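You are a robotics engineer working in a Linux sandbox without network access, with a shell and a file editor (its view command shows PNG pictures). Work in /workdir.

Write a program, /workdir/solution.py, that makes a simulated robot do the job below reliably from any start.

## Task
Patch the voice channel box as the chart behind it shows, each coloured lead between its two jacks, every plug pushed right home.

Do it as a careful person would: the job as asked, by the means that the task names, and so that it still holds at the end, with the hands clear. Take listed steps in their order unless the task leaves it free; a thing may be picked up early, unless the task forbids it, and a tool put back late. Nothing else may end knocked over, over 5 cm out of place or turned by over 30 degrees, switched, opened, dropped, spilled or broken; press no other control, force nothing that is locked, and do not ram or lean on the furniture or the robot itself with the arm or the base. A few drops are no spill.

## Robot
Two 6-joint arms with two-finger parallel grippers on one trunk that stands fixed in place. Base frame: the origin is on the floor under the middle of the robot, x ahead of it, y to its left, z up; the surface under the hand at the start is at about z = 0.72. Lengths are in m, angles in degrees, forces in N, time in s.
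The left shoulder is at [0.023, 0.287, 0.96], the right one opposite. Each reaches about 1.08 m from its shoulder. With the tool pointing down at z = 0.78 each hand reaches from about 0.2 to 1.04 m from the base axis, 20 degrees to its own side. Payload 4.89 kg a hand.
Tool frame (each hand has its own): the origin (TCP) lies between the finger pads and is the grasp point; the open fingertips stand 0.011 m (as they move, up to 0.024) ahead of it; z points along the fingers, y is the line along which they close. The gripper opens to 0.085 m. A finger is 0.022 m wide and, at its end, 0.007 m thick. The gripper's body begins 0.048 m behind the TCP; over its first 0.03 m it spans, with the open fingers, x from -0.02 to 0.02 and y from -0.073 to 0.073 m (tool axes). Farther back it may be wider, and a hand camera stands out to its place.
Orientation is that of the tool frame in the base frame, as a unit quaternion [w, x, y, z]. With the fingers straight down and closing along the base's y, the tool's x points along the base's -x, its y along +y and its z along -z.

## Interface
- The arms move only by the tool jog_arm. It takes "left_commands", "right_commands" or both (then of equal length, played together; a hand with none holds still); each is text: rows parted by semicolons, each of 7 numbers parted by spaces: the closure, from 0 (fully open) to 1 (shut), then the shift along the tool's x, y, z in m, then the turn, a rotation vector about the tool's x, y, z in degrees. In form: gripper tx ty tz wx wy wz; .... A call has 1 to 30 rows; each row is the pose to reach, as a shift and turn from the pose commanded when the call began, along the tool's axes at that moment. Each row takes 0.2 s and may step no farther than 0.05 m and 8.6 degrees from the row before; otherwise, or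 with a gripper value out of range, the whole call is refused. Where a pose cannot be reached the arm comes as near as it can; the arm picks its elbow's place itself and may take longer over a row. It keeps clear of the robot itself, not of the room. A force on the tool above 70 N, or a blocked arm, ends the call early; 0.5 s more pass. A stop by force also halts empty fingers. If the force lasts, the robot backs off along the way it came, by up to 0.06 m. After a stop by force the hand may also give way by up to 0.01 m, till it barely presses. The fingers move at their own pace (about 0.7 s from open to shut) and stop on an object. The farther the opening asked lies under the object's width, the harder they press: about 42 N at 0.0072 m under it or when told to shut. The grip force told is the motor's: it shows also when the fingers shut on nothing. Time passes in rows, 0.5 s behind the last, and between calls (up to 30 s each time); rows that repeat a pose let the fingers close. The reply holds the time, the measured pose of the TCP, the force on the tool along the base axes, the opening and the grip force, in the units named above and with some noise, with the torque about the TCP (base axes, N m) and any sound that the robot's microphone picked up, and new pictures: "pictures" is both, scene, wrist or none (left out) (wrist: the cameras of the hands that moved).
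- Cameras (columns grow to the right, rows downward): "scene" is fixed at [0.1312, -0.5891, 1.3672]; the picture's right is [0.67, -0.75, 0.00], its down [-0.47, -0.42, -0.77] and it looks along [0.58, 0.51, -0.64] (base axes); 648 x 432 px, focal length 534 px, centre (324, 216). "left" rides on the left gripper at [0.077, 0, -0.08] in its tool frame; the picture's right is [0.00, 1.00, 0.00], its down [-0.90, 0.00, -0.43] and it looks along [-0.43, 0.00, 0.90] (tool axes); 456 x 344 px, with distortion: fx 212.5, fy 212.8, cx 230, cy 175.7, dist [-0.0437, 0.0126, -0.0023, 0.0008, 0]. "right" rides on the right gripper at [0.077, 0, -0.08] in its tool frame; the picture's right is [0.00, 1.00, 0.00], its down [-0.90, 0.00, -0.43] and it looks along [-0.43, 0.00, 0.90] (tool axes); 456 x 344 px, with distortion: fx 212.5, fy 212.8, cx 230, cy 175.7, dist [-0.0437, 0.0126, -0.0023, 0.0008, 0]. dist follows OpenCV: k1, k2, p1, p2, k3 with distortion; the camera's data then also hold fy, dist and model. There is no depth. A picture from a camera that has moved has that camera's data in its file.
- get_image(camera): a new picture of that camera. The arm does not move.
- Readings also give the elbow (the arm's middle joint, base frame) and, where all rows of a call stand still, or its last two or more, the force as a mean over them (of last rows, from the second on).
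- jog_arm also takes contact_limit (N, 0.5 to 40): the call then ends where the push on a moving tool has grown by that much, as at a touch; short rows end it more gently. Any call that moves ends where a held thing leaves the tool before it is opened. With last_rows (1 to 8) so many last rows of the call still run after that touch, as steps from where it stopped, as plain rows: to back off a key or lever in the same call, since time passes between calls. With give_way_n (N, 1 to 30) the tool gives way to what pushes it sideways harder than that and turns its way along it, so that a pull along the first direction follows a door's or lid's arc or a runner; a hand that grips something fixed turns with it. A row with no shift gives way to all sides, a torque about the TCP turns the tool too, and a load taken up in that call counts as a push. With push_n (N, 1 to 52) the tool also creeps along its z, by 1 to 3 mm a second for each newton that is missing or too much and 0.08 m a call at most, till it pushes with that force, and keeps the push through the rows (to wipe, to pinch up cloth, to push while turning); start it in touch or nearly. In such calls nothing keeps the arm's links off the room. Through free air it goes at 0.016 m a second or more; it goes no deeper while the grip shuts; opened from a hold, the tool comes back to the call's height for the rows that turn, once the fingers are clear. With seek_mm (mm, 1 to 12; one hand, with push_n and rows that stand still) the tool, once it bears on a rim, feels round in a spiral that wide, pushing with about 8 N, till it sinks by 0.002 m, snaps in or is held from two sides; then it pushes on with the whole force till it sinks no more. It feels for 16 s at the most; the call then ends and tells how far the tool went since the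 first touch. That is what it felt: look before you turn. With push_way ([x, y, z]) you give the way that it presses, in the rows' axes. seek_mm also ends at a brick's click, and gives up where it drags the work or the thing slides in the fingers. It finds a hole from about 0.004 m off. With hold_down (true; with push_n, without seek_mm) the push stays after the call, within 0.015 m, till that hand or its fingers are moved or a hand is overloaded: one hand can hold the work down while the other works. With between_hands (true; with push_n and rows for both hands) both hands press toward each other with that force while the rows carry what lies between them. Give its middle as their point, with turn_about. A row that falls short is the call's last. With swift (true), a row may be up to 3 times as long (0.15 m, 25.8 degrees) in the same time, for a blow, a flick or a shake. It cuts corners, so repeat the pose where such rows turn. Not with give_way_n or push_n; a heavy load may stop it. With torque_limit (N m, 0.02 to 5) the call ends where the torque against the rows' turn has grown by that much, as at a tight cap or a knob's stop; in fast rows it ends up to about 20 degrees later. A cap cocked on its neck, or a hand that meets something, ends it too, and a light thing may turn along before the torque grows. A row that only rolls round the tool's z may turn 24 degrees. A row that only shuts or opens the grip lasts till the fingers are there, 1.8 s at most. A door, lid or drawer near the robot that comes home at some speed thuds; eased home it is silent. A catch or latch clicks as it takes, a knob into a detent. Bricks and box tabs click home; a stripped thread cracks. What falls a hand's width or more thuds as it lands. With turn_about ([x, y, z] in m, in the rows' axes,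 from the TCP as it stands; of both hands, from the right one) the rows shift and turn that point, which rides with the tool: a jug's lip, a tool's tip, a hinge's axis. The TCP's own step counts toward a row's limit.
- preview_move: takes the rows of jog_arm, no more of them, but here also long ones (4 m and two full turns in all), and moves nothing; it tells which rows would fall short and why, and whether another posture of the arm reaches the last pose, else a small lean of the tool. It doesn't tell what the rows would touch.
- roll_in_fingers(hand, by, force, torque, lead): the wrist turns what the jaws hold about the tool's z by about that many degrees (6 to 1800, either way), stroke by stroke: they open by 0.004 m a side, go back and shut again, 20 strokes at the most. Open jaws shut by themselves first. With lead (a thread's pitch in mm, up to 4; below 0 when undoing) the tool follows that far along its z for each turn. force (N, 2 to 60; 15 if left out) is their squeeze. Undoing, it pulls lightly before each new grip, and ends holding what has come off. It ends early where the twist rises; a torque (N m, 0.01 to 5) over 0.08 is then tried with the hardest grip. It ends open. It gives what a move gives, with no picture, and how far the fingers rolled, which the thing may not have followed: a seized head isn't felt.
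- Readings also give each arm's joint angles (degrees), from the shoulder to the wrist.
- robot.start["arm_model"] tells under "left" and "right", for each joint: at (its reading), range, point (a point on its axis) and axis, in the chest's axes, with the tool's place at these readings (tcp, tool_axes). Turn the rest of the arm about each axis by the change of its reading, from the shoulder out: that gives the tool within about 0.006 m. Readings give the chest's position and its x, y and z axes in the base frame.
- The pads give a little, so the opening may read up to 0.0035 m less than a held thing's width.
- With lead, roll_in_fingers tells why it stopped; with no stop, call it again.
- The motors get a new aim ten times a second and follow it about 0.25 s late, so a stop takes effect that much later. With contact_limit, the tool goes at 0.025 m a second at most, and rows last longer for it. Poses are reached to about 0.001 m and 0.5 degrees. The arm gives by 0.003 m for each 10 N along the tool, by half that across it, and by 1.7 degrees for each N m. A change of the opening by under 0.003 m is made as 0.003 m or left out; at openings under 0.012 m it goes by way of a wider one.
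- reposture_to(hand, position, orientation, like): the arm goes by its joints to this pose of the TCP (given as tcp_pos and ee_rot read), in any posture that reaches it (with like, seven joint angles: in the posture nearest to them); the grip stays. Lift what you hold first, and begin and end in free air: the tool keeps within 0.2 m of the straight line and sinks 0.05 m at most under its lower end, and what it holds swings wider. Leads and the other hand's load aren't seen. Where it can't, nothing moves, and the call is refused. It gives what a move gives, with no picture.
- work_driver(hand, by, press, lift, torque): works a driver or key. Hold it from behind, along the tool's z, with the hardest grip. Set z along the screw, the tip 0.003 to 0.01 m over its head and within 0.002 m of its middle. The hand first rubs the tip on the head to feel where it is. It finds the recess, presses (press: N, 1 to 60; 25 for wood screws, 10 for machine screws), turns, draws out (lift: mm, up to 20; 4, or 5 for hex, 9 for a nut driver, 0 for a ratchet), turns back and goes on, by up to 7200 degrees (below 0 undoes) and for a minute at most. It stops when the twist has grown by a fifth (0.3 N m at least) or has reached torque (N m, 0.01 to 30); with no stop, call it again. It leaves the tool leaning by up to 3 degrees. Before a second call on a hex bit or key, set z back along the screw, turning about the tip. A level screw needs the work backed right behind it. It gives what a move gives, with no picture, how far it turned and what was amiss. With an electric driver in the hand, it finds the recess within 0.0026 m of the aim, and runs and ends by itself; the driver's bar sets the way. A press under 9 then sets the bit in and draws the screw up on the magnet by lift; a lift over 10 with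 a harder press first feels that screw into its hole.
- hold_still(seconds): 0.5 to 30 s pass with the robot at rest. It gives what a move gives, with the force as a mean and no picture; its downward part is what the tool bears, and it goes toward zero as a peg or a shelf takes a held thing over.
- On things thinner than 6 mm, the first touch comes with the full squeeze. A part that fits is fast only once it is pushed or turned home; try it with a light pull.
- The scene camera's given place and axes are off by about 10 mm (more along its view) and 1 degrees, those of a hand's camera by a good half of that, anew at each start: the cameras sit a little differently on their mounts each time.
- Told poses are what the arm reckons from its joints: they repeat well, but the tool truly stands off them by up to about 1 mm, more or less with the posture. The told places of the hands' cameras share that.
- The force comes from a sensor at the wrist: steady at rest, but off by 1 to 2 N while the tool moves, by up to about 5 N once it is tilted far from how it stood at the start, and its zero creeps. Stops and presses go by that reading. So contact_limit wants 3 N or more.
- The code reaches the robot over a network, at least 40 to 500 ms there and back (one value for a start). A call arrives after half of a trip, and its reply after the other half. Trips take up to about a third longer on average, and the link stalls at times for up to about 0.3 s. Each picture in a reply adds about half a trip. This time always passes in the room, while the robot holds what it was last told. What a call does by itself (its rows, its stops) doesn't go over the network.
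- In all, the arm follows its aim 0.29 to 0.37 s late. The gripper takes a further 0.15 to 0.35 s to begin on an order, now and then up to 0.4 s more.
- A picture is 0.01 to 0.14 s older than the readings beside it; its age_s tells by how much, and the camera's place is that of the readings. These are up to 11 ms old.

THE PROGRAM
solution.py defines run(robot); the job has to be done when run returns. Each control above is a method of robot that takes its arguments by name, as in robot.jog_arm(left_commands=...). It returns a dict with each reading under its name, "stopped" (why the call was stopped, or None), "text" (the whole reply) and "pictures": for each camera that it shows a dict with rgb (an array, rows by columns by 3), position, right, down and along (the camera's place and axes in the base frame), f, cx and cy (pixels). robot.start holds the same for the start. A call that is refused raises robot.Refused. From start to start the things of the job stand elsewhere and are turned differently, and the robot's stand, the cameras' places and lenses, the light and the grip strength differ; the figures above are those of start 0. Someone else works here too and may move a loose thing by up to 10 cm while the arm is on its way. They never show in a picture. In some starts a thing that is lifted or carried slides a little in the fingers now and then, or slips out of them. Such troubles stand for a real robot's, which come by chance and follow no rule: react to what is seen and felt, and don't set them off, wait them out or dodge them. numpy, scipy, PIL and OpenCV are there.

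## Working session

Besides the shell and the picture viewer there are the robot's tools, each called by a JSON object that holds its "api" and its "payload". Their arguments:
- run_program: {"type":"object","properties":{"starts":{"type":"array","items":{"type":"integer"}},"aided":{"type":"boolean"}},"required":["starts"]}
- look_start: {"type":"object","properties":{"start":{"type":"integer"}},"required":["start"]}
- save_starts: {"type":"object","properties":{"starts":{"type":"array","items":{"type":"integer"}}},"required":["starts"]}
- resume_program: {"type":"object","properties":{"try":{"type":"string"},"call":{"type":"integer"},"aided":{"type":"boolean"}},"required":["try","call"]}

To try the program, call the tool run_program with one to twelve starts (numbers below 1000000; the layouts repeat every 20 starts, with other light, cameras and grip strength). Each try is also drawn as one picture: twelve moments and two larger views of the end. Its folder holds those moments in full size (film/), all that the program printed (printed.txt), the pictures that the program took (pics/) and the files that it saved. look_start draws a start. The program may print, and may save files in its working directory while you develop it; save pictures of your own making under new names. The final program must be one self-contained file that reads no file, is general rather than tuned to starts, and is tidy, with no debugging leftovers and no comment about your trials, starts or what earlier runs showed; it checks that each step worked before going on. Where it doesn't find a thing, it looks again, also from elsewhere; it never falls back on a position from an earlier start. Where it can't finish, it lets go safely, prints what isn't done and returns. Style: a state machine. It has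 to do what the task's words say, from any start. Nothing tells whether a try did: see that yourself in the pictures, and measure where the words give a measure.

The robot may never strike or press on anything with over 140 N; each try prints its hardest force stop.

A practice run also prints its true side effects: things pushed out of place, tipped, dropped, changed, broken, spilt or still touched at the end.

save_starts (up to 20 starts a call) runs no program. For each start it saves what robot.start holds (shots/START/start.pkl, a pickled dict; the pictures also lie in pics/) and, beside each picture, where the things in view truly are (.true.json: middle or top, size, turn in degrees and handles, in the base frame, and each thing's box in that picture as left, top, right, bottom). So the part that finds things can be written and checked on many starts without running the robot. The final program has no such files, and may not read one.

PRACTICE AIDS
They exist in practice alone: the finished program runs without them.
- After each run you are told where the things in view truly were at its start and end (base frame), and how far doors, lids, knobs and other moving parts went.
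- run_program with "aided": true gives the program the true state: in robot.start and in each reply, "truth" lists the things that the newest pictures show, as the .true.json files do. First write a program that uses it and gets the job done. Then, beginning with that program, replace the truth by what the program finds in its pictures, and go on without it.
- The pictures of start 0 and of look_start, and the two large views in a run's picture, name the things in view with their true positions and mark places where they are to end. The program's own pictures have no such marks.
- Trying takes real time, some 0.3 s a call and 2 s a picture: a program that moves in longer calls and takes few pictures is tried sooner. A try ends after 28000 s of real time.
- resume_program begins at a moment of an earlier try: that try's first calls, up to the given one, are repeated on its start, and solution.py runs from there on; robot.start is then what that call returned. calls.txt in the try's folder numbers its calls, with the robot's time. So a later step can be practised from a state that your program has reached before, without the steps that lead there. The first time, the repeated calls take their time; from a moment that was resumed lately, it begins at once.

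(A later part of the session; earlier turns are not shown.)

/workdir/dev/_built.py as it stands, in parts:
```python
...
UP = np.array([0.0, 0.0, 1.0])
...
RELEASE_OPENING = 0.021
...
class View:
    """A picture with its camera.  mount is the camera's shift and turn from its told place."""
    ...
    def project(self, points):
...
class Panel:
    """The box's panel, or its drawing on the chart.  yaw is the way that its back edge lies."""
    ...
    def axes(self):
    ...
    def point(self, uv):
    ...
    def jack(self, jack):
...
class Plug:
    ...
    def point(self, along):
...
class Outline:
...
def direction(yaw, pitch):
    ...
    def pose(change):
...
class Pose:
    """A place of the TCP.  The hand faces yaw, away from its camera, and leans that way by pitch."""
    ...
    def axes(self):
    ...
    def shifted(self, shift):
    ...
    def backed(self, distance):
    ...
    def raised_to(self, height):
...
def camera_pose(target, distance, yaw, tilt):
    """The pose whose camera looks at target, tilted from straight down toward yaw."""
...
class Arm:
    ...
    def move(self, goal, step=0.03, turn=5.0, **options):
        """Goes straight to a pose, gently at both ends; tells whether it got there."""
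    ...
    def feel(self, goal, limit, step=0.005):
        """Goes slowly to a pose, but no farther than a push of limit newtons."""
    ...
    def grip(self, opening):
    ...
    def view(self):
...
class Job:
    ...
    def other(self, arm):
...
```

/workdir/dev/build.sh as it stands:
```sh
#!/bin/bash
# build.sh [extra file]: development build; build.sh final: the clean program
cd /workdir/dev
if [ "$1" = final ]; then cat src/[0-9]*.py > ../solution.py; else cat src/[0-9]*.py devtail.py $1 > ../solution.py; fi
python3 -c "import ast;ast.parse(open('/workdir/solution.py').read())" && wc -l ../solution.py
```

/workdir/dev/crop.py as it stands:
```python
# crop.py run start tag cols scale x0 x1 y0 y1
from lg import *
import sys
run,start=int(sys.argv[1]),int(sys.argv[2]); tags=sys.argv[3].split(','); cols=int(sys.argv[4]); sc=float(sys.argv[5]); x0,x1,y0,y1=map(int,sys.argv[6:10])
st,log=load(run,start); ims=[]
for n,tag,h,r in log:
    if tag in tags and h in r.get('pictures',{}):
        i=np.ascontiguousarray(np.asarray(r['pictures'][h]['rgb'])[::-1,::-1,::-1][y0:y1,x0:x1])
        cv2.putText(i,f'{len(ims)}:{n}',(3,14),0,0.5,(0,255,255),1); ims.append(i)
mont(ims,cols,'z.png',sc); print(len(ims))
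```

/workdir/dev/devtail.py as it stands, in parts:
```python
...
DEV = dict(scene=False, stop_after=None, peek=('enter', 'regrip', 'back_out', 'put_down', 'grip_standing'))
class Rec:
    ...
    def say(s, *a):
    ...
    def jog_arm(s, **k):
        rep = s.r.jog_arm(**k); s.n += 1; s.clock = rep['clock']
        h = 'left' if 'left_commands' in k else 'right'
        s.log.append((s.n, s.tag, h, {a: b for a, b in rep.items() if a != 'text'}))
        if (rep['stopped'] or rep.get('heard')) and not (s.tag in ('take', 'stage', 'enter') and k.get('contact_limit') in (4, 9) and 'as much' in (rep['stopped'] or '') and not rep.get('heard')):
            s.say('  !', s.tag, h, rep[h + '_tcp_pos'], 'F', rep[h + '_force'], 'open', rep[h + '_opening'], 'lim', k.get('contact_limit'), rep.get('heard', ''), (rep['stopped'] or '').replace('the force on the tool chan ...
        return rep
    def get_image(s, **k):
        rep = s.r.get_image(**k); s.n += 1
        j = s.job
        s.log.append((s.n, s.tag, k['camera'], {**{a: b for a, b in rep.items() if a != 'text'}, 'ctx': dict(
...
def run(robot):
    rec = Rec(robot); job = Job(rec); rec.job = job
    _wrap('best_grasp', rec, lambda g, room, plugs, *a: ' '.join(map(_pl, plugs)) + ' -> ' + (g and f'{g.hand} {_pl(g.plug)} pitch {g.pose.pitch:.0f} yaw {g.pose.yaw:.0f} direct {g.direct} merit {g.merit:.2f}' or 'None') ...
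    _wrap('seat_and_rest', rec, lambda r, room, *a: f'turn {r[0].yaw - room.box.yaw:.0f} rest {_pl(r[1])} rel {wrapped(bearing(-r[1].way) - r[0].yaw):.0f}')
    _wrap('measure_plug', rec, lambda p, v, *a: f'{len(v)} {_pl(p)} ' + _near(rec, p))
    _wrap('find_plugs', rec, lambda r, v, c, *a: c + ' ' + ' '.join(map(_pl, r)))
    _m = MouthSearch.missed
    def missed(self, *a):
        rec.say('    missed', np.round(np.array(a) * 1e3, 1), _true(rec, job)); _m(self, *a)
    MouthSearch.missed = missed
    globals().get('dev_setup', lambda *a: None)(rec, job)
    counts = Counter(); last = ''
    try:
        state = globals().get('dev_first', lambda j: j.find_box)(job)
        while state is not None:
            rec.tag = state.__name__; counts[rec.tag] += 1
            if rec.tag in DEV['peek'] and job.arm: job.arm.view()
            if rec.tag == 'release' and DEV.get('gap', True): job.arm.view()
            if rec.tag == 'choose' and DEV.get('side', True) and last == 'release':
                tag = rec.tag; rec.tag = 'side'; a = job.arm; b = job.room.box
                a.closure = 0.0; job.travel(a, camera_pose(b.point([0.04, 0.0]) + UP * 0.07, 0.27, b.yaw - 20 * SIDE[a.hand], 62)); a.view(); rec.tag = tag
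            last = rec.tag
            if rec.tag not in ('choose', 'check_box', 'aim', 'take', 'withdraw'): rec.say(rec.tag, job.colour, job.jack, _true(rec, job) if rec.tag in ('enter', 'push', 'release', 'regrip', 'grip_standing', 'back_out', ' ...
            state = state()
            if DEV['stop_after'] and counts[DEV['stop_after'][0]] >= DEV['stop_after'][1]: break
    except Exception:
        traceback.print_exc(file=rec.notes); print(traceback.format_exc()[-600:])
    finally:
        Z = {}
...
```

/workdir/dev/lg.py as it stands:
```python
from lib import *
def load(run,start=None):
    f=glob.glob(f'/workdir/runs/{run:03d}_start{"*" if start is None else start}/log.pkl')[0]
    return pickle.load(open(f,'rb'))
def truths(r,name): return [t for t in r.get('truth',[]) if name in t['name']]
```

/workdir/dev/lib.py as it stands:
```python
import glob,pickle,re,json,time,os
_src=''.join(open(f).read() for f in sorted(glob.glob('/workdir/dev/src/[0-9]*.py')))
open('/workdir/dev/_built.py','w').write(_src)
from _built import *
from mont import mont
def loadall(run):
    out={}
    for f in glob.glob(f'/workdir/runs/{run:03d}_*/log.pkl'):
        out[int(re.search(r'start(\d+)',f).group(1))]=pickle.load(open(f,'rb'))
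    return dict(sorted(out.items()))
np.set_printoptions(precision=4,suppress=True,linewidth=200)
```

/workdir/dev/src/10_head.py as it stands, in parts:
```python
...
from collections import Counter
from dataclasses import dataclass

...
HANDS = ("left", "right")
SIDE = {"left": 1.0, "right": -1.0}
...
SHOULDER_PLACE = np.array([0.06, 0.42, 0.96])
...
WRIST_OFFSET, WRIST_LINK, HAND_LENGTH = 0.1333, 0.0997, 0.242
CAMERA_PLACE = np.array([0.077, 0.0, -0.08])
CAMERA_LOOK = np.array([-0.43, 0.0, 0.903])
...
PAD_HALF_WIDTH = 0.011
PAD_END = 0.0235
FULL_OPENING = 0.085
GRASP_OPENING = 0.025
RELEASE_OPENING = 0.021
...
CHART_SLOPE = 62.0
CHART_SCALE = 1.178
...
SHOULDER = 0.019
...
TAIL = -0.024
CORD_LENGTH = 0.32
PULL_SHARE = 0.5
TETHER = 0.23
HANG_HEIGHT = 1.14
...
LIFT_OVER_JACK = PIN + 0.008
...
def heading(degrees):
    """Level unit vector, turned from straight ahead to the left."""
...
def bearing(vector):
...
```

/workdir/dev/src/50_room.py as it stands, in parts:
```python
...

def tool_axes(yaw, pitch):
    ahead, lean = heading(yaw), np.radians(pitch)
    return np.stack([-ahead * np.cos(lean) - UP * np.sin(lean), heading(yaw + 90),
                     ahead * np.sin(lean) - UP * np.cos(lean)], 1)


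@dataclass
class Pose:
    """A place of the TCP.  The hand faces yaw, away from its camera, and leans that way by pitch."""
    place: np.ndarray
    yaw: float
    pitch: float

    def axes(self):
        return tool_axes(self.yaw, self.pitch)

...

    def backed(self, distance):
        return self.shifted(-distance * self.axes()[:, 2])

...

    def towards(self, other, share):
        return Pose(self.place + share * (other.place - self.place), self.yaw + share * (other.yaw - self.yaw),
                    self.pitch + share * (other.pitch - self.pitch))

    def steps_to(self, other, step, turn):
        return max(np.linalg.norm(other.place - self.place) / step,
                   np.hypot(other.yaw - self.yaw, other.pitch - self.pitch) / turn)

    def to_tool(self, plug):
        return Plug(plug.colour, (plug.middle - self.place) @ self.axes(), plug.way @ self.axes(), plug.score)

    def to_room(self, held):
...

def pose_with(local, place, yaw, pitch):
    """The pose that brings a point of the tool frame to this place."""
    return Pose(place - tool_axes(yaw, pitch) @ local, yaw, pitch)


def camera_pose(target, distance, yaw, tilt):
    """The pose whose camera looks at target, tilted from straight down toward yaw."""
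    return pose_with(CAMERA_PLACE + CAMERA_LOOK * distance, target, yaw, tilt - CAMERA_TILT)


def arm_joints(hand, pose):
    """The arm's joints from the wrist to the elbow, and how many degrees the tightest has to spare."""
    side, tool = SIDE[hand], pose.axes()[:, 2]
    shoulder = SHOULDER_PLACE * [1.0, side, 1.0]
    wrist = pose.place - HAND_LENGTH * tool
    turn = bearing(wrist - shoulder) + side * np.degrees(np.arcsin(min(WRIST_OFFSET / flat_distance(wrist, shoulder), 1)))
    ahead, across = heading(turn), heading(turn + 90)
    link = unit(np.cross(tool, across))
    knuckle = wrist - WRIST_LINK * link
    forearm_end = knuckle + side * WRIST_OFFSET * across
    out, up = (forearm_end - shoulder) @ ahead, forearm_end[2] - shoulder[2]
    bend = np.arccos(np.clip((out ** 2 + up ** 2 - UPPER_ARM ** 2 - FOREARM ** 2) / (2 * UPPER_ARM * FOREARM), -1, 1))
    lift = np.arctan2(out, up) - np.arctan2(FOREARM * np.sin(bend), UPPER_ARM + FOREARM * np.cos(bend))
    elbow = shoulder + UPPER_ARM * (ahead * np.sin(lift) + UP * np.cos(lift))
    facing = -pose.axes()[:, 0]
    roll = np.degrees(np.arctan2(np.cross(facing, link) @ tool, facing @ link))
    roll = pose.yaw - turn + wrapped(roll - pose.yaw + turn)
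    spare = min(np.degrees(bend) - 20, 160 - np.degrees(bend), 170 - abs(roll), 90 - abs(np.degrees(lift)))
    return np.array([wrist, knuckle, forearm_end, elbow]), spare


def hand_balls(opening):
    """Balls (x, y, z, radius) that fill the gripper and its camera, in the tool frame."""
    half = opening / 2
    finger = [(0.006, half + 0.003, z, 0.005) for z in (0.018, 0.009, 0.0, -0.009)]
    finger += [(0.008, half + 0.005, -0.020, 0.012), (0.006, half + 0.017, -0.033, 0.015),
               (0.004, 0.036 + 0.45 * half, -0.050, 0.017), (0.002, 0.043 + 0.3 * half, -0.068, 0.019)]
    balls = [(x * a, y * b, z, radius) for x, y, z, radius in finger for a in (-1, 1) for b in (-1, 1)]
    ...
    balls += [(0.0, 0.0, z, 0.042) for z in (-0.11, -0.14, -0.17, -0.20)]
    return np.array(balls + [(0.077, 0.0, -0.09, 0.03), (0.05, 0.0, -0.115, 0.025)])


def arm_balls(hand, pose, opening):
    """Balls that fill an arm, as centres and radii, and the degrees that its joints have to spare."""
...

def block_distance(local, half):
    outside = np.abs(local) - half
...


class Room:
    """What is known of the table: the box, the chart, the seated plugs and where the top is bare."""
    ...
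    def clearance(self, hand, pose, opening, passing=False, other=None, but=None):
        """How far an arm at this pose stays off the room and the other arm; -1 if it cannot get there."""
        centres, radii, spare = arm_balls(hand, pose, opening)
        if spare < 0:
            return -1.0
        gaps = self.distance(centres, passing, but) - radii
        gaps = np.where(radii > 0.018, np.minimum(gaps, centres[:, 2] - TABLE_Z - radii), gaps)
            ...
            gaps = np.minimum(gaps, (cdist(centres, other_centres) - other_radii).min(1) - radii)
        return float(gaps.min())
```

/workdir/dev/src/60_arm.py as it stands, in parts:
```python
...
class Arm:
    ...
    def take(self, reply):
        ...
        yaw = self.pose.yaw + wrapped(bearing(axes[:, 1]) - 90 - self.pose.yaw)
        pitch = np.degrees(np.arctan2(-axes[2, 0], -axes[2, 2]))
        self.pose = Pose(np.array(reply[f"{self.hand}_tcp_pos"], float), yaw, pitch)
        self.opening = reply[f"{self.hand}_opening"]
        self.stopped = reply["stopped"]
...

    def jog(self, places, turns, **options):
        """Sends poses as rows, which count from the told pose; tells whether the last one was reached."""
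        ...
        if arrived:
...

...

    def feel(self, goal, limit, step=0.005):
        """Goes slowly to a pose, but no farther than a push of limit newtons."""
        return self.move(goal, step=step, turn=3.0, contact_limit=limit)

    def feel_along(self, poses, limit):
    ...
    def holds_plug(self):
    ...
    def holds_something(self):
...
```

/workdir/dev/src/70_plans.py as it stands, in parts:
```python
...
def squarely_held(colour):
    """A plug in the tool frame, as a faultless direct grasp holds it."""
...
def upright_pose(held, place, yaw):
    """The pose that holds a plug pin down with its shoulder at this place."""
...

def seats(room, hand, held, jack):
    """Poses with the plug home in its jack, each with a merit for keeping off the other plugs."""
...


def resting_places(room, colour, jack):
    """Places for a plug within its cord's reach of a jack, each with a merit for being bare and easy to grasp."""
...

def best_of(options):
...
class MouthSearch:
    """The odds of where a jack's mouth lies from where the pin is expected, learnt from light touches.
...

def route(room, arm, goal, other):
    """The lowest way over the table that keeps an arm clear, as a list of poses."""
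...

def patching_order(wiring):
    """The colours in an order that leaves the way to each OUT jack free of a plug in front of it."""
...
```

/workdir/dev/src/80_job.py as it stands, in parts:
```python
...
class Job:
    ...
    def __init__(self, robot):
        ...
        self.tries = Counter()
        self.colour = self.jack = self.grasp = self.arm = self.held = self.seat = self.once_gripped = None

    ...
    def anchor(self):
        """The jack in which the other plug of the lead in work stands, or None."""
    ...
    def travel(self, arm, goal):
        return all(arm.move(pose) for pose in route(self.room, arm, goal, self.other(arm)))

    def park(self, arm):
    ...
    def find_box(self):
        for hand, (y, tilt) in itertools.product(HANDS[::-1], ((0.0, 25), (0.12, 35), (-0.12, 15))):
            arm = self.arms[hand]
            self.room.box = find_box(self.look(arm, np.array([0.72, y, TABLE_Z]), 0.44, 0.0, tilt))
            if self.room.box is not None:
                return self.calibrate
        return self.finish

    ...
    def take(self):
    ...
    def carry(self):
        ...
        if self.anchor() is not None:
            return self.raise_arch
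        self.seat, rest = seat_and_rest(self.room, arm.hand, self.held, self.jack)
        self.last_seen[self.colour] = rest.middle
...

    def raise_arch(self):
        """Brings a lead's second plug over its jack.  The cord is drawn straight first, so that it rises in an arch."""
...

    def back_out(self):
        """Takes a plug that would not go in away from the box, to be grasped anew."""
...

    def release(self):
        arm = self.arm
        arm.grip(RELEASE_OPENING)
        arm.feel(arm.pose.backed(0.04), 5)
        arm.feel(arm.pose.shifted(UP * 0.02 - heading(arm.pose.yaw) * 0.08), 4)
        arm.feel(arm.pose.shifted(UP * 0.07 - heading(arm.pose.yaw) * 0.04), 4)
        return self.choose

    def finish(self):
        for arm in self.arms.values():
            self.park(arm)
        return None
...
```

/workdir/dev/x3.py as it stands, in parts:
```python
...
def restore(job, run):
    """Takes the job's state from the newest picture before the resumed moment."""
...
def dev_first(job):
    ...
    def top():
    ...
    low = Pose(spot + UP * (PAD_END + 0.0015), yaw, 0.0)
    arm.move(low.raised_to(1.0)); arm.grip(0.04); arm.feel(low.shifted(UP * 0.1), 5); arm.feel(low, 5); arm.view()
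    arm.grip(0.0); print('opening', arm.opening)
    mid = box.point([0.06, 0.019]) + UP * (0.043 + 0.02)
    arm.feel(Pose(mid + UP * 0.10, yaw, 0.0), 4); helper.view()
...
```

{"api": "resume_program", "payload": {"try": "015_start2", "call": 122, "aided": false}}

```text
start 2: the program ran to its end; ended at 394 s after 25 calls; force stops 0; side effects: none; picture: runs/023_start2/film.png
truly, at the start (base frame, m): red jumper lead middle [0.769, 0.211, 0.723]; red jumper plug middle [0.661, 0.216, 0.727], turned -124.0 degrees; red jumper plug middle [0.681, 0.245, 0.727], turned -124.0 degrees; yellow jumper lead middle [0.806, -0.269, 0.723]; yellow jumper plug middle [0.693, -0.294, 0.727], turned -68.0 degrees; yellow jumper plug middle [0.706, -0.328, 0.727], turned -68.0 degrees; white jumper lead middle [0.721, 0.297, 0.723]; white jumper plug middle [0.604, 0.304, 0.727], turned -102.0 degrees; white jumper plug middle [0.612, 0.339, 0.727], turned -102.0 degrees; blue jumper lead middle [0.564, -0.143, 0.723]; blue jumper plug middle [0.486, -0.056, 0.727], turned -129.0 degrees; blue jumper plug middle [0.464, -0.084, 0.727], turned -129.0 degrees; tall diffuser block middle [0.735, 0.425, 0.772], turned -94.0 degrees; low diffuser block middle [0.66, 0.425, 0.747], turned -88.0 degrees; low diffuser block middle [0.585, 0.425, 0.747], turned -87.0 degrees; medium diffuser block middle [0.66, 0.5, 0.76], turned -87.0 degrees
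truly, at the end (base frame, m): red jumper lead middle [0.769, 0.211, 0.723]; red jumper plug middle [0.661, 0.216, 0.727], turned -124.0 degrees; red jumper plug middle [0.681, 0.245, 0.727], turned -124.0 degrees; yellow jumper lead middle [0.806, -0.269, 0.723]; yellow jumper plug middle [0.693, -0.294, 0.727], turned -68.0 degrees; yellow jumper plug middle [0.706, -0.328, 0.727], turned -68.0 degrees; white jumper lead middle [0.721, 0.297, 0.723]; white jumper plug middle [0.604, 0.304, 0.727], turned -102.0 degrees; white jumper plug middle [0.612, 0.339, 0.727], turned -102.0 degrees; blue jumper lead middle [0.658, -0.006, 0.798]; blue jumper plug middle [0.698, 0.004, 0.772], turned -59.0 degrees; blue jumper plug middle [0.643, -0.071, 0.772], turned 126.0 degrees; voice channel box middle [0.699, 0.024, 0.743], turned -99.0 degrees; voice chain chart middle [0.915, 0.025, 0.853], turned -93.0 degrees; low diffuser block middle [0.585, 0.425, 0.747], turned -87.0 degrees; medium diffuser block middle [0.66, 0.5, 0.76], turned -87.0 degrees
opening 0.0028
Pose(place=array([0.6236, 0.0038, 0.7913]), yaw=80.75685435112536, pitch=np.float64(0.13126932041300893)) 0.0028 stopped in row 2 (right hand): the force on the tool changed by as much as was asked; the commanded pose now lies on the row's line, as far along as the tool got
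home 1 t 393
```

```bash
cd /workdir/dev; cat ../runs/023_start2/notes.txt | cut -c1-200; python3 sh.py 23 2 x 4 0.9
```

```text
[14 367s]   ! x right [0.6235, 0.0038, 0.7912] F [-2.7, -0.1, 1.4] open 0.0028 lim 4  stopped in row 2 (right hand): contact
[16 369s]   ! x right [0.6236, 0.0037, 0.7913] F [-1.5, 0.2, 0.2] open 0.0028 lim 4  stopped in row 2 (right hand): contact
[17 370s]   ! x right [0.6236, 0.0038, 0.7913] F [-1.8, 0.2, 0.6] open 0.0028 lim 3  stopped in row 2 (right hand): contact
7
```

View /workdir/dev/z.png

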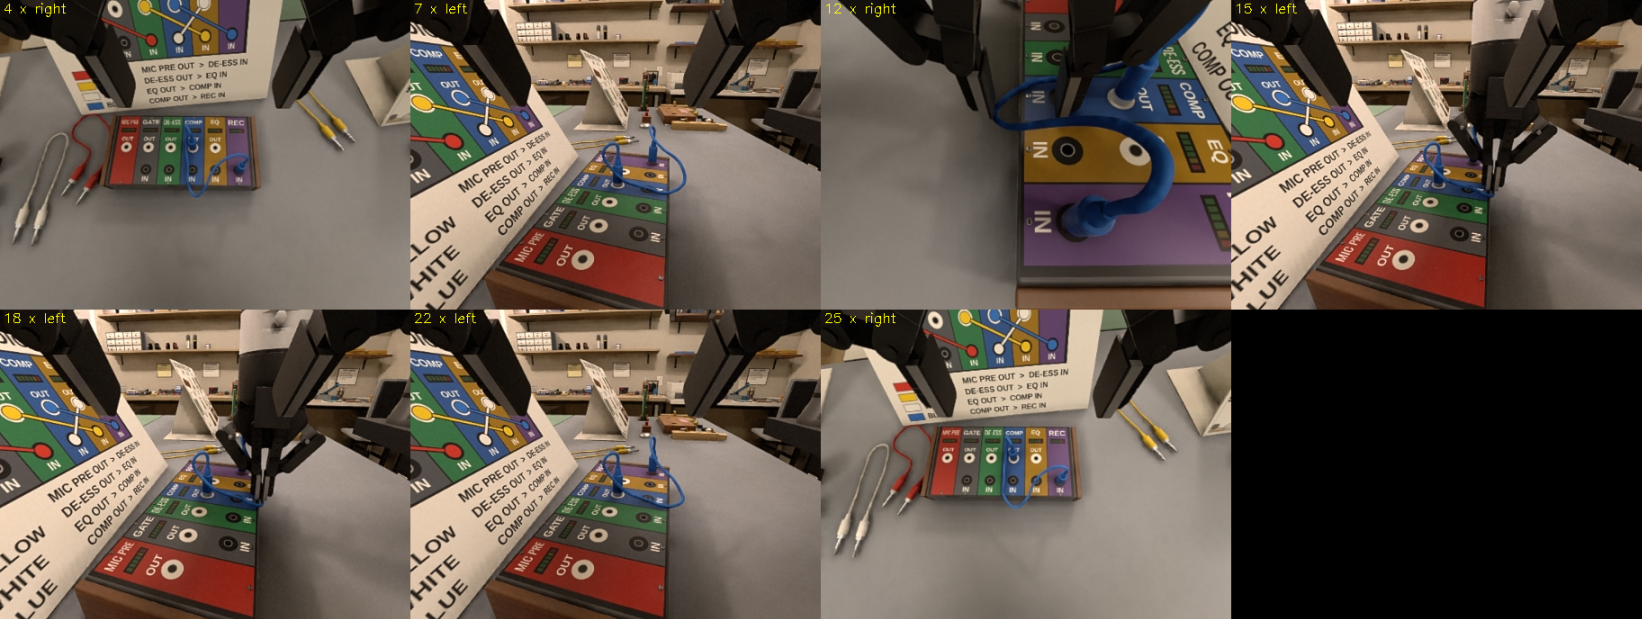

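```bash
cd /workdir/dev; python3 - <<'E'
s=open('x3.py').read()
s=s.replace("    mid = box.point","    arm.move(arm.pose.shifted(UP * 0.015)); print(arm.opening, rec.log[-1][3]['right_force'])\n    mid = box.point").replace("arm.feel(low, 5); arm.view()","arm.feel(low, 5)").replace("    top()\n    side","    side")
open('x3.py','w').write(s)
E
./build.sh x3.py
```

```text
1499 ../solution.py
```

{"api": "resume_program", "payload": {"try": "015_start2", "call": 122, "aided": false}}

```text
start 2: the program ran to its end; ended at 396 s after 21 calls; force stops 0; side effects: none; picture: runs/024_start2/film.png
truly, at the start (base frame, m): red jumper lead middle [0.769, 0.211, 0.723]; red jumper plug middle [0.661, 0.216, 0.727], turned -124.0 degrees; red jumper plug middle [0.681, 0.245, 0.727], turned -124.0 degrees; yellow jumper lead middle [0.806, -0.269, 0.723]; yellow jumper plug middle [0.693, -0.294, 0.727], turned -68.0 degrees; yellow jumper plug middle [0.706, -0.328, 0.727], turned -68.0 degrees; white jumper lead middle [0.721, 0.297, 0.723]; white jumper plug middle [0.604, 0.304, 0.727], turned -102.0 degrees; white jumper plug middle [0.612, 0.339, 0.727], turned -102.0 degrees; blue jumper lead middle [0.564, -0.143, 0.723]; blue jumper plug middle [0.486, -0.056, 0.727], turned -129.0 degrees; blue jumper plug middle [0.464, -0.084, 0.727], turned -129.0 degrees; tall diffuser block middle [0.735, 0.425, 0.772], turned -94.0 degrees; low diffuser block middle [0.66, 0.425, 0.747], turned -88.0 degrees; low diffuser block middle [0.585, 0.425, 0.747], turned -87.0 degrees; medium diffuser block middle [0.66, 0.5, 0.76], turned -87.0 degrees
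truly, at the end (base frame, m): red jumper lead middle [0.769, 0.211, 0.723]; red jumper plug middle [0.661, 0.216, 0.727], turned -124.0 degrees; red jumper plug middle [0.681, 0.245, 0.727], turned -124.0 degrees; yellow jumper lead middle [0.806, -0.269, 0.723]; yellow jumper plug middle [0.693, -0.294, 0.727], turned -68.0 degrees; yellow jumper plug middle [0.706, -0.328, 0.727], turned -68.0 degrees; white jumper lead middle [0.721, 0.297, 0.723]; white jumper plug middle [0.604, 0.304, 0.727], turned -102.0 degrees; white jumper plug middle [0.612, 0.339, 0.727], turned -102.0 degrees; blue jumper lead middle [0.692, -0.027, 0.838]; blue jumper plug middle [0.698, 0.004, 0.772], turned -59.0 degrees; blue jumper plug middle [0.644, -0.071, 0.772], turned 125.0 degrees; voice channel box middle [0.699, 0.024, 0.743], turned -99.0 degrees; voice chain chart middle [0.915, 0.025, 0.853], turned -93.0 degrees; low diffuser block middle [0.585, 0.425, 0.747], turned -87.0 degrees; medium diffuser block middle [0.66, 0.5, 0.76], turned -87.0 degrees
opening 0.0028
0.0028 [-0.4, 0.3, -0.7]
Pose(place=array([ 0.7638, -0.0473,  0.8561]), yaw=80.75475215166725, pitch=np.float64(-0.1875993744676768)) 0.0028 stopped in row 5 (right hand): the force on the tool changed by as much as was asked; the commanded pose now lies on the row's line, as far along as the tool got
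home 1 t 395
```

```bash
cd /workdir/dev; cat ../runs/024_start2/notes.txt | cut -c1-200; python3 sh.py 24 2 x 5 0.8
```

```text
[13 375s]   ! x right [0.7638, -0.0473, 0.8561] F [-4.2, -0.4, -0.9] open 0.0028 lim 3  stopped in row 5 (right hand): contact
5
```

View /workdir/dev/z.png

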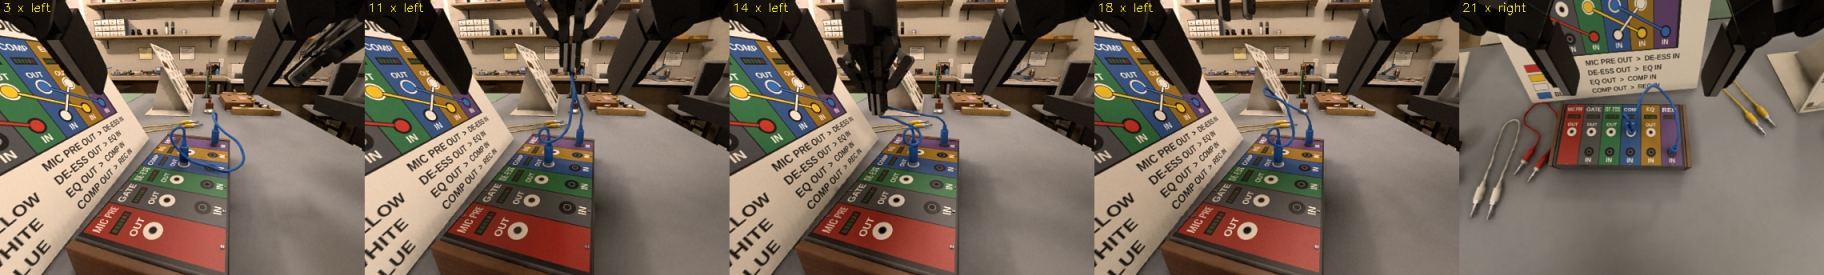

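```bash
cd /workdir/dev; cat resume.py - > x3.py <<'E'
def dev_first(job):
    restore(job, 21)
    arm, box = job.arm, job.room.box; helper = job.other(arm); rec = job.arm.robot; rec.tag = 'x'
    side = camera_pose(arm.pose.place + UP * 0.03, 0.25, box.yaw + 85, 65)
    helper.move(side.raised_to(1.1)); helper.move(side); helper.view()
    arm.grip(RELEASE_OPENING); helper.view()
    arm.feel(arm.pose.backed(0.04), 5); helper.view(); arm.view()
    return None
E
./build.sh x3.py
```

```text
1486 ../solution.py
```

{"api": "resume_program", "payload": {"try": "021_start2", "call": 177, "aided": false}}

```text
start 2: the program ran to its end; ended at 480 s after 8 calls; force stops 0; side effects: jumper blue lead is still touched; picture: runs/025_start2/film.png
truly, at the start (base frame, m): red jumper lead middle [0.769, 0.211, 0.723]; red jumper plug middle [0.661, 0.216, 0.727], turned -124.0 degrees; red jumper plug middle [0.681, 0.245, 0.727], turned -124.0 degrees; yellow jumper lead middle [0.806, -0.269, 0.723]; yellow jumper plug middle [0.693, -0.294, 0.727], turned -68.0 degrees; yellow jumper plug middle [0.706, -0.328, 0.727], turned -68.0 degrees; white jumper lead middle [0.721, 0.297, 0.723]; white jumper plug middle [0.604, 0.304, 0.727], turned -102.0 degrees; white jumper plug middle [0.612, 0.339, 0.727], turned -102.0 degrees; blue jumper lead middle [0.564, -0.143, 0.723]; blue jumper plug middle [0.486, -0.056, 0.727], turned -129.0 degrees; blue jumper plug middle [0.464, -0.084, 0.727], turned -129.0 degrees; tall diffuser block middle [0.735, 0.425, 0.772], turned -94.0 degrees; low diffuser block middle [0.66, 0.425, 0.747], turned -88.0 degrees; low diffuser block middle [0.585, 0.425, 0.747], turned -87.0 degrees; medium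 diffuser block middle [0.66, 0.5, 0.76], turned -87.0 degrees
truly, at the end (base frame, m): red jumper lead middle [0.769, 0.211, 0.723]; red jumper plug middle [0.661, 0.216, 0.727], turned -124.0 degrees; red jumper plug middle [0.681, 0.245, 0.727], turned -124.0 degrees; yellow jumper lead middle [0.806, -0.269, 0.723]; yellow jumper plug middle [0.693, -0.294, 0.727], turned -68.0 degrees; yellow jumper plug middle [0.706, -0.328, 0.727], turned -68.0 degrees; white jumper lead middle [0.631, -0.075, 0.763]; white jumper plug middle [0.691, -0.037, 0.772], turned -114.0 degrees; blue jumper lead middle [0.641, -0.018, 0.876]; blue jumper plug middle [0.697, 0.004, 0.772], turned -58.0 degrees; blue jumper plug middle [0.643, -0.07, 0.772], turned 125.0 degrees; voice channel box middle [0.699, 0.024, 0.743], turned -99.0 degrees; voice chain chart middle [0.915, 0.025, 0.853], turned -93.0 degrees; bell dome middle [0.63, -0.485, 0.729], turned -90.0 degrees; hinge post middle [0.451, -0.477, 0.741], turned -90.0 degrees
home 3 t 480
```

```bash
cd /workdir/dev; python3 crop.py 25 2 x 4 1.5 90 370 40 290
```

```text
4
```

View /workdir/dev/z.png

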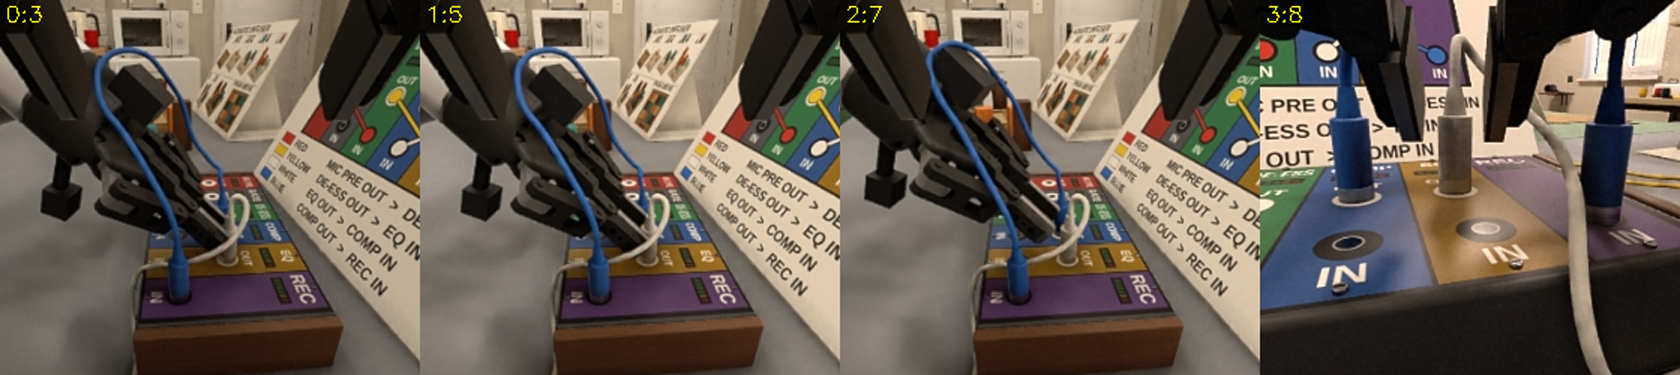

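```bash
cd /workdir/dev; cat > t9.py <<'E'
from lg import *
st,log=load(25,2)
n,tag,h,r=[e for e in log if 'ctx' in e[3]][0]; c=r['ctx']; v=View(r['pictures'][h],c['arms'][h][3]); o='left' if h=='right' else 'right'
p=Pose(*c['arms'][o][:3]); S=4
im=cv2.resize(np.clip(v.rgb*1.8,0,255).astype(np.uint8)[...,::-1],None,fx=S,fy=S,interpolation=cv2.INTER_CUBIC)
def px(l): return tuple(((v.project(p.place+p.axes()@np.array(l))+0.5)*S).astype(int))
for x in np.arange(-0.10,0.11,0.02):
    for z in np.arange(-0.18,0.03,0.02):
        cv2.circle(im,px([x,0,z]),3 if abs(x)>1e-6 and abs(z+0.1)>1e-6 else 5,(0,255,0) if abs(x)>1e-6 and abs(z+0.1)>1e-6 else (0,0,255),-1)
cv2.imwrite('z.png',im[::-1,::-1][40*S:270*S,80*S:290*S])
E
python3 t9.py
```

```text
(no output)
```

View /workdir/dev/z.png

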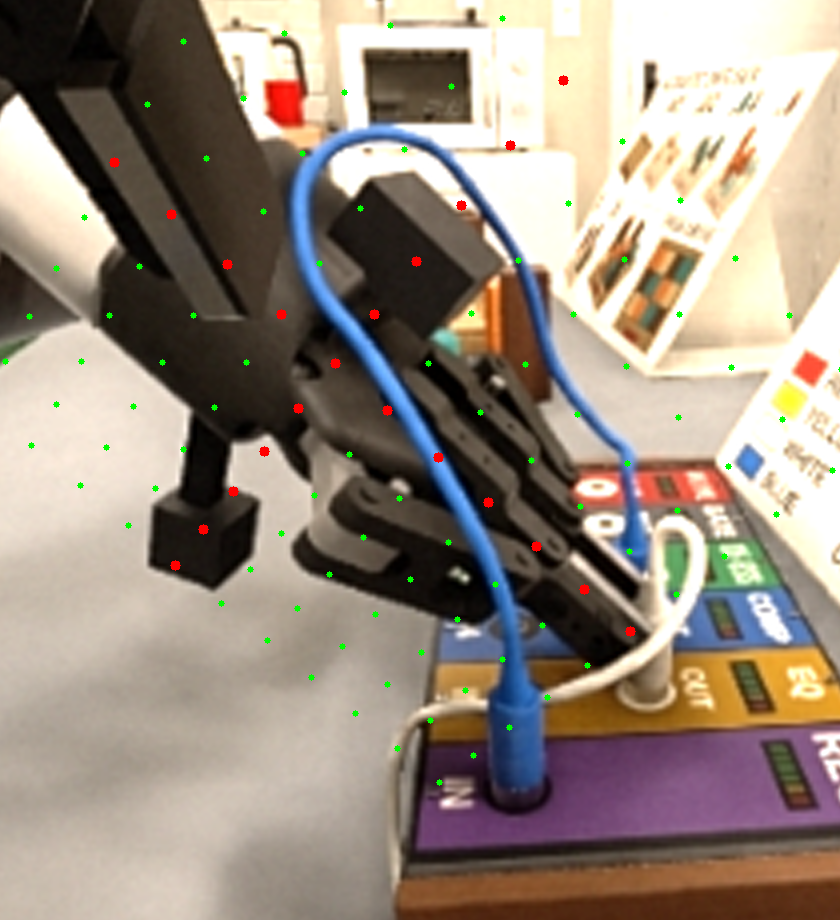

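```bash
cd /workdir/dev; cp -r src src_v2; python3 - <<'E'
def sub(p, old, new):
    s=open(p).read(); assert s.count(old)==1,(p,old[:60],s.count(old)); open(p,'w').write(s.replace(old,new))
def between(p,a,b,new):
    s=open(p).read(); i=s.index(a); j=s.index(b,i+1) if b else len(s); open(p,'w').write(s[:i]+new+s[j:])
p='src/10_head.py'
sub(p,"from dataclasses import dataclass","from dataclasses import dataclass, replace")
sub(p,"PULL_SHARE = 0.5\n","")
sub(p,"PAD_END = 0.0235\n","PAD_END = 0.0235\nPAD_MIDDLE = np.array([0.0, 0.0, 0.007])\n")
sub(p,"CAMERA_PLACE =","MOST_WRIST_FOLD = 47.0\nCAMERA_PLACE =")
p='src/50_room.py'
between(p,"def tool_axes(","    def backed(",'''def tool_axes(yaw, pitch, bank=0.0):
    ahead, lean, side = heading(yaw), np.radians(pitch), np.radians(bank)
    left = heading(yaw + 90) * np.cos(side) + UP * np.sin(side)
    up = np.cross(ahead, left)
    return np.stack([-ahead * np.cos(lean) - up * np.sin(lean), left, ahead * np.sin(lean) - up * np.cos(lean)], 1)


@dataclass
class Pose:
    """A place of the TCP.  The hand faces yaw, away from its camera; it leans that way by pitch, to the left by bank."""
    place: np.ndarray
    yaw: float
    pitch: float
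    bank: float = 0.0

    def axes(self):
        return tool_axes(self.yaw, self.pitch, self.bank)

    def angles(self):
        return np.array([self.yaw, self.pitch, self.bank])

    def shifted(self, shift):
        return replace(self, place=self.place + shift)

''')
between(p,"    def towards(","    def to_tool(",'''    def towards(self, other, share):
        return Pose(self.place + share * (other.place - self.place),
                    *(self.angles() + share * (other.angles() - self.angles())))

    def steps_to(self, other, step, turn):
        return max(np.linalg.norm(other.place - self.place) / step, np.linalg.norm(other.angles() - self.angles()) / turn)

''')
between(p,"def pose_with(","def camera_pose(",'''def pose_with(local, place, *angles):
    """The pose that brings a point of the tool frame to this place."""
    return Pose(place - tool_axes(*angles) @ local, *angles)


''')
sub(p,"    spare = min(np.degrees(bend) - 20, 160 - np.degrees(bend), 170 - abs(roll), 90 - abs(np.degrees(lift)))",
"""    fold = np.degrees(np.arcsin(side * tool @ across))
    spare = min(np.degrees(bend) - 20, 160 - np.degrees(bend), 170 - abs(roll), 90 - abs(np.degrees(lift)),
                MOST_WRIST_FOLD - fold, fold + 65)""")
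sub(p,"[(0.077, 0.0, -0.09, 0.03), (0.05, 0.0, -0.115, 0.025)])","[(0.08, 0.0, -0.095, 0.028), (0.05, 0.0, -0.115, 0.025), (-0.036, 0.0, -0.10, 0.026)])")
sub(p,'''the other arm; -1 if it cannot get there."""
        centres, radii, spare = arm_balls(hand, pose, opening)
        if spare < 0:
            return -1.0
''','''the other arm; negative if it cannot get there."""
        centres, radii, spare = arm_balls(hand, pose, opening)
''')
sub(p,"        return float(gaps.min())","        return float(gaps.min() if spare >= 0 else min(gaps.min(), 0.002 * spare - 0.005))")
sub(p,"def block_distance(",'''@dataclass
class Posture:
    """An arm as a plan has it."""
    hand: str
    pose: Pose
    opening: float


def block_distance(''')
p='src/60_arm.py'
between(p,"        pitch = np.degrees(np.arctan2(-axes[2, 0]","        self.opening =",'''        pitch, bank = np.degrees([np.arctan2(-axes[2, 0], -axes[2, 2]), np.arcsin(axes[2, 1])])
        self.pose = Pose(np.array(reply[f"{self.hand}_tcp_pos"], float), yaw, pitch, bank)
''')
between(p,"    def jog(","    def feel(",'''    def rows(self, places, turns):
        """Poses as the rows of a call, which count from the told pose."""
        back = self.told_turn.inv()
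        rows = np.c_[np.full(len(places), self.closure), back.apply(places - self.told_place),
                     (back * turns).as_rotvec(degrees=True)]
        return ";".join(" ".join(f"{value:.5f}" for value in row) for row in rows)

    def follow(self, reply, place, turn):
        """Keeps track of the told pose through a call that aimed at this one; tells whether it was reached."""
        self.take(reply)
        run, miss = place - self.told_place, self.pose.place - place
        turn_miss = (turn.inv() * self.turn).as_rotvec()
        arrived = not self.stopped and np.linalg.norm(miss) < 0.006 and np.linalg.norm(turn_miss) < 0.05
        if arrived:
            trust = np.interp(np.linalg.norm(run), [0.0, 0.2], [0.15, 0.6])
            self.told_place, self.told_turn = place + trust * miss, turn * Rotation.from_rotvec(trust * turn_miss)
        elif "row's line" in (self.stopped or "") and (self.told_turn.inv() * turn).magnitude() < 0.018:
            self.told_place, self.told_turn = place + run * (miss @ run) / max(run @ run, 1e-12), turn
        else:
            self.told_place, self.told_turn = self.pose.place, self.turn
        return arrived

    def stand(self, count):
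        jog({self: (np.tile(self.told_place, (count, 1)), Rotation.concatenate([self.told_turn] * count))})

    def move(self, goal, step=0.03, **options):
        return move({self: goal}, step, **options)

''')
sub(p,"self.move(goal, step=step, turn=3.0, contact_limit=limit)","self.move(goal, step, turn=3.0, contact_limit=limit)")
s=open(p).read().rstrip('\n')+'''


def jog(paths, **options):
    """Sends the places and turns of one arm or both in one call; tells whether the last ones were reached."""
    robot = next(iter(paths)).robot
    reply = robot.jog_arm(**{f"{arm.hand}_commands": arm.rows(*path) for arm, path in paths.items()}, **options)
    return all([arm.follow(reply, places[-1], turns[-1]) for arm, (places, turns) in paths.items()])


def move(goals, step, turn=5.0, **options):
    """Takes one arm or both straight to their goals, gently at both ends; tells whether they got there."""
    starts = {arm: replace(arm.pose, place=arm.told_place) for arm in goals}
    count = int(max(starts[arm].steps_to(goal, step, turn) for arm, goal in goals.items())) + 1
    shares = np.arange(1, count + 1) / count
    if "contact_limit" not in options and count <= 28:
        shares = shares ** 2 * (3 - 2 * shares)

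    def path(arm, part):
        poses = [starts[arm].towards(goals[arm], share) for share in np.r_[part, part[-1], part[-1]]]
        return np.array([pose.place for pose in poses]), Rotation.from_matrix([pose.axes() for pose in poses])

    return all(jog({arm: path(arm, part) for arm in goals}, **options)
               for part in np.array_split(shares, (count + 27) // 28))


'''
open(p,'w').write(s)
p='src/70_plans.py'
between(p,"def seats(","def resting_places(",'''def way_out(seat):
    """The poses by which the hand leaves a plug that is home."""
    away = -heading(seat.yaw)
    return [seat.backed(0.035), seat.shifted(away * 0.11 + UP * 0.045), seat.shifted(away * 0.16 + UP * 0.12)]


def seats(room, hand, held, jack):
    """Poses with the plug home in its jack, each with a merit for keeping off the other plugs."""
    for turn in range(-45, 46, 5):
        pose = upright_pose(held, room.box.jack(jack), room.box.yaw + turn)
        way_in = [pose.shifted(UP * LIFT_OVER_JACK - heading(pose.yaw) * back) for back in (0.0, 0.02, 0.04)]
        gap = min(room.clearance(hand, at, RELEASE_OPENING, but=jack) for at in [pose] + way_in + way_out(pose))
        yield 400 * min(gap, 0.005) - abs(turn) / 100, pose


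''')
between(p,"def route(","def patching_order(",'''def leaning_pinch(room, hand, spot, yaw, other):
    """The pose with the pads round a spot, leaning as far as it must to reach it and to keep off the other arm."""
    outward = bearing(spot - SHOULDER_PLACE * [1.0, SIDE[hand], 1.0])
    options = []
    for lean, toward in [(0, 0)] + list(itertools.product((15, 28, 40), outward - SIDE[hand] * np.array([0, 30, 60]))):
        ahead, left, _ = np.sin(np.radians(lean)) * heading(toward - yaw)
        pose = pose_with(PAD_MIDDLE, spot, yaw, *np.degrees(np.arcsin([ahead, left / np.sqrt(1 - ahead ** 2)])))
        gap = min(room.clearance(hand, at, 0.04, other=other) for at in (pose, pose.backed(0.08)))
        spare = min(arm_joints(hand, at)[1] for at in (pose, pose.backed(0.08)))
        options.append((min(gap, 0.05) + min(spare, 15) / 1500 - lean / 5000, pose))
    return best_of(options)


@dataclass
class Tandem:
    """How one hand leads a second plug to its jack while the other takes the cord behind the box."""
    slack: Pose
    taut: Pose
    pinch: Pose
    steps: list
    stretch: Pose
    gap: float


def tandems(room, hand, helper, held, seat, anchor):
    """The ways to do that, each with the least gap that the two arms keep."""
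    root, end = room.box.jack(anchor) + UP * (SHOULDER - TAIL), seat.to_room(held).point(TAIL)
    back = heading(room.box.yaw)
    apex = min(((root + end) / 2 + UP * 0.02 + back * far for far in np.arange(0.10, 0.18, 0.002)),
               key=lambda spot: abs(np.linalg.norm(spot - root) + np.linalg.norm(spot - end) - CORD_LENGTH))
    top = root + (apex - root) * 0.25 + UP * 0.105
    across = room.box.yaw + 75 * np.sign(np.cross(back, root - end)[2])
    for yaw, flip in itertools.product(-SIDE[hand] * np.array([10, 35]), (0, 180, -180)):
        along = direction(np.radians(yaw + 180), np.radians(35))
        slack, taut, beyond = (pose_with(held.point(TAIL), root + along * (CORD_LENGTH + more), yaw, seat.pitch)
                               for more in (-0.04, 0.0, 0.015))
        leads = [taut, pose_with(held.point(TAIL), top - heading((yaw + seat.yaw) / 2) * 0.15, (yaw + seat.yaw) / 2,
                                 seat.pitch), seat.shifted(UP * 0.07), seat.shifted(UP * LIFT_OVER_JACK)]
        hold = apex - back * 0.03 + UP * 0.04
        spots = [(root + along * np.linalg.norm(apex - root), yaw), (top, (yaw + across) / 2), (hold, across)]
        helps = [leaning_pinch(room, helper, spot, facing + flip, Posture(hand, lead, 0.013))
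                 for (spot, facing), lead in zip(spots, leads)]
        helps.append(helps[-1])
        steps = list(zip(leads, helps))
        gap = min(min(room.clearance(helper, a[1].towards(b[1], share), 0.02, other=holder),
                      room.clearance(hand, holder.pose, 0.013) + 0.03)
                  for a, b in zip(steps, steps[1:]) for share in (0.0, 0.33, 0.67)
                  for holder in [Posture(hand, a[0].towards(b[0], share), 0.013)])
        yield Tandem(slack, beyond, helps[0], steps[1:], helps[-1].shifted(apex + back * 0.012 - hold), gap)


def route(room, arm, goal, other):
    """The lowest way over the table that keeps an arm clear, as a list of poses, and by how much it does."""
    def gap(pose):
        return room.clearance(arm.hand, pose, arm.opening, True, other)

    ends = [(pose.place, gap(pose) - 0.002) for pose in (arm.pose, goal)]

    def margin(pose):
        return gap(pose) - min([0.028] + [least + 0.15 * np.linalg.norm(pose.place - end) for end, least in ends])

    options = []
    for upright, height in itertools.product((False, True), (0.0, 0.90, 0.96, 1.02, 1.08)):
        high = [pose.raised_to(height) for pose in (arm.pose, goal)]
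        poses = [arm.pose] + [Pose(pose.place, pose.yaw, 10.0) if upright else pose for pose in high] + [goal]
        least = min(margin(a.towards(b, share)) for a, b in zip(poses, poses[1:])
                    for share in np.linspace(0, 1, 2 + int(a.steps_to(b, 0.03, 10))))
        options.append((least, [b for a, b in zip(poses, poses[1:]) if a.steps_to(b, 0.001, 0.2) > 1]))
        if least >= 0:
            break
    return max(options, key=lambda option: option[0])


''')
p='src/80_job.py'
sub(p,"        return all(arm.move(pose) for pose in route(self.room, arm, goal, self.other(arm)))",
"""        margin, poses = route(self.room, arm, goal, self.other(arm))
        return all(arm.move(pose) for pose in poses) if margin > -0.02 else arm.feel_along(poses, 8)""")
sub(p,"self.seat = self.once_gripped = None","self.seat = self.tandem = self.once_gripped = None")
sub(p,"            return self.raise_arch\n","            return self.stretch_cord\n")
between(p,"    def raise_arch(","    def back_out(",'''    def stretch_cord(self):
        """Draws the cord straight from the seated plug, so that the other hand knows where it is."""
        arm, helper = self.arm, self.other(self.arm)
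        self.seat = best_of(seats(self.room, arm.hand, self.held, self.jack))
        self.tandem = max(tandems(self.room, arm.hand, helper.hand, self.held, self.seat, self.anchor()),
                          key=lambda tandem: min(tandem.gap, 0.04))
        if not arm.feel_along([arm.pose.raised_to(0.90), self.tandem.slack.shifted(UP * 0.02)], 6):
            return self.back_out
        arm.feel(self.tandem.slack, 6)
        arm.feel(self.tandem.taut, 3, 0.002)
        return self.pinch_cord if arm.holds_plug() else self.back_out

    def pinch_cord(self):
        helper, pinch = self.other(self.arm), self.tandem.pinch
        helper.closure = 0.3
        if self.travel(helper, pinch.backed(0.08)) and helper.feel(pinch, 5):
            helper.grip(0.0)
        return self.lead_in if helper.holds_something() else self.back_out

    def lead_in(self):
        """Both hands move together: the plug goes over its jack, the cord's middle behind the box."""
        arm, helper = self.arm, self.other(self.arm)
        arrived = all(move({arm: lead, helper: hold}, 0.005, turn=3.0, contact_limit=8) for lead, hold in self.tandem.steps)
        return self.enter if arrived and arm.holds_plug() else self.back_out

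    def leave_cord(self):
        """Lets the helping hand open and takes it away."""
        helper = self.other(self.arm)
        if self.tandem is not None:
            self.tandem = None
            helper.grip(0.02)
            helper.feel(helper.pose.backed(0.10), 5)
            self.park(helper)

''')
sub(p,'''        arm = self.arm
        if not arm.holds_something():
            return self.let_go
        arm.feel_along([arm.pose.raised_to(self.seat''','''        arm = self.arm
        self.leave_cord()
        if not arm.holds_something():
            return self.let_go
        arm.feel_along([arm.pose.raised_to(self.seat''')
between(p,"    def release(","    def finish(",'''    def release(self):
        arm = self.arm
        if self.tandem is not None:
            self.other(arm).feel(self.tandem.stretch, 5, 0.002)
            self.leave_cord()
        arm.grip(RELEASE_OPENING)
        for pose in way_out(replace(self.seat, place=arm.pose.place)):
            arm.feel(pose, 5)
        return self.choose

''')
p='devtail.py'
sub(p,"        s.log.append((s.n, s.tag, h, {a: b for a, b in rep.items() if a != 'text'}))\n","        s.log.append((s.n, s.tag, h, {a: b for a, b in rep.items() if a != 'text'}))\n        if 'left_commands' in k and 'right_commands' in k and 'right hand' in (rep['stopped'] or ''): h = 'right'\n        for a in rep:\n            if 'out of reach' in a: s.say('  !! reach', s.tag, a[:6], rep[a])\n        for x in HANDS:\n            if rep[x + '_joint angles'][5] > 140: s.say('  !! fold', s.tag, x, rep[x + '_joint angles'])\n")
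sub(p,"    _m = MouthSearch.missed\n","""    _t = tandems
    def tandems_(*a):
        r = list(_t(*a)); t = max(r, key=lambda t: min(t.gap, 0.04)); rec.say('    tandem', a[1], np.round([x.gap * 1e3 for x in r]), t.pinch.angles().round(), t.stretch.angles().round()); return r
    globals()['tandems'] = tandems_
    _r = route
    def route_(*a):
        r = _r(*a)
        if r[0] < -0.005: rec.say('    tight route', rec.tag, round(r[0], 3))
        return r
    globals()['route'] = route_
    _m = MouthSearch.missed
""")
sub(p,"if rec.tag == 'choose' and DEV.get('side', True) and last == 'release':","if rec.tag == 'choose' and DEV.get('side', True) and last == 'release' and job.anchor():")
sub(p,"b.yaw - 20 * SIDE[a.hand], 62)","b.yaw - 65 * SIDE[a.hand], 66)")
E
./build.sh; python3 - <<'E'
import sys; sys.path.insert(0,'/workdir/dev')
from lib import *
import time
W={'blue':[('OUT',3),('IN',5)],'white':[('OUT',4),('IN',3)],'yellow':[('OUT',2),('IN',4)],'red':[('OUT',0),('IN',2)]}
for x,y,yaw,back in ((0.65,-0.15,-20,0.2),(0.77,-0.1,20,0.2),(0.77,0.1,-20,0.22),(0.65,0.1,15,0.26)):
    room=Room(); room.box=Panel(np.array([x,y,0.766]),yaw); room.chart=Panel(np.array([x+back+0.014,y,0.878]),0,CHART_SLOPE,CHART_SCALE)
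    out=[]
    for c,(a,j) in W.items():
        room.seated[a]=c
        for hand in HANDS:
            t0=time.time(); held=squarely_held(c); seat=best_of(seats(room,hand,held,j))
            T=list(tandems(room,hand,HANDS[hand=='left'],held,seat,a)); t=max(T,key=lambda t:t.gap)
            out.append(f'{c[0]}{hand[0]} {t.gap*1e3:.0f}/{room.clearance(HANDS[hand=="left"],t.stretch,0.02)*1e3:.0f}')
        room.seated[j]=c
    print(x,y,yaw,*out,round(time.time()-t0,1),sep=' | ')
E
```

```text
1575 ../solution.py
0.65 | -0.15 | -20 | bl 59/40 | br 69/-24 | wl 67/27 | wr 51/-13 | yl 56/28 | yr 56/28 | rl 56/3 | rr 56/3 | 1.1
0.77 | -0.1 | 20 | bl 27/2 | br 57/3 | wl 52/6 | wr 53/6 | yl 40/13 | yr 56/15 | rl 51/36 | rr 56/40 | 1.1
0.77 | 0.1 | -20 | bl 63/57 | br 51/58 | wl 65/49 | wr 54/45 | yl 52/45 | yr 56/45 | rl 56/20 | rr 54/21 | 1.0
0.65 | 0.1 | 15 | bl 54/53 | br 67/53 | wl 61/58 | wr 58/58 | yl 56/66 | yr 56/63 | rl 25/77 | rr 56/77 | 0.7
```

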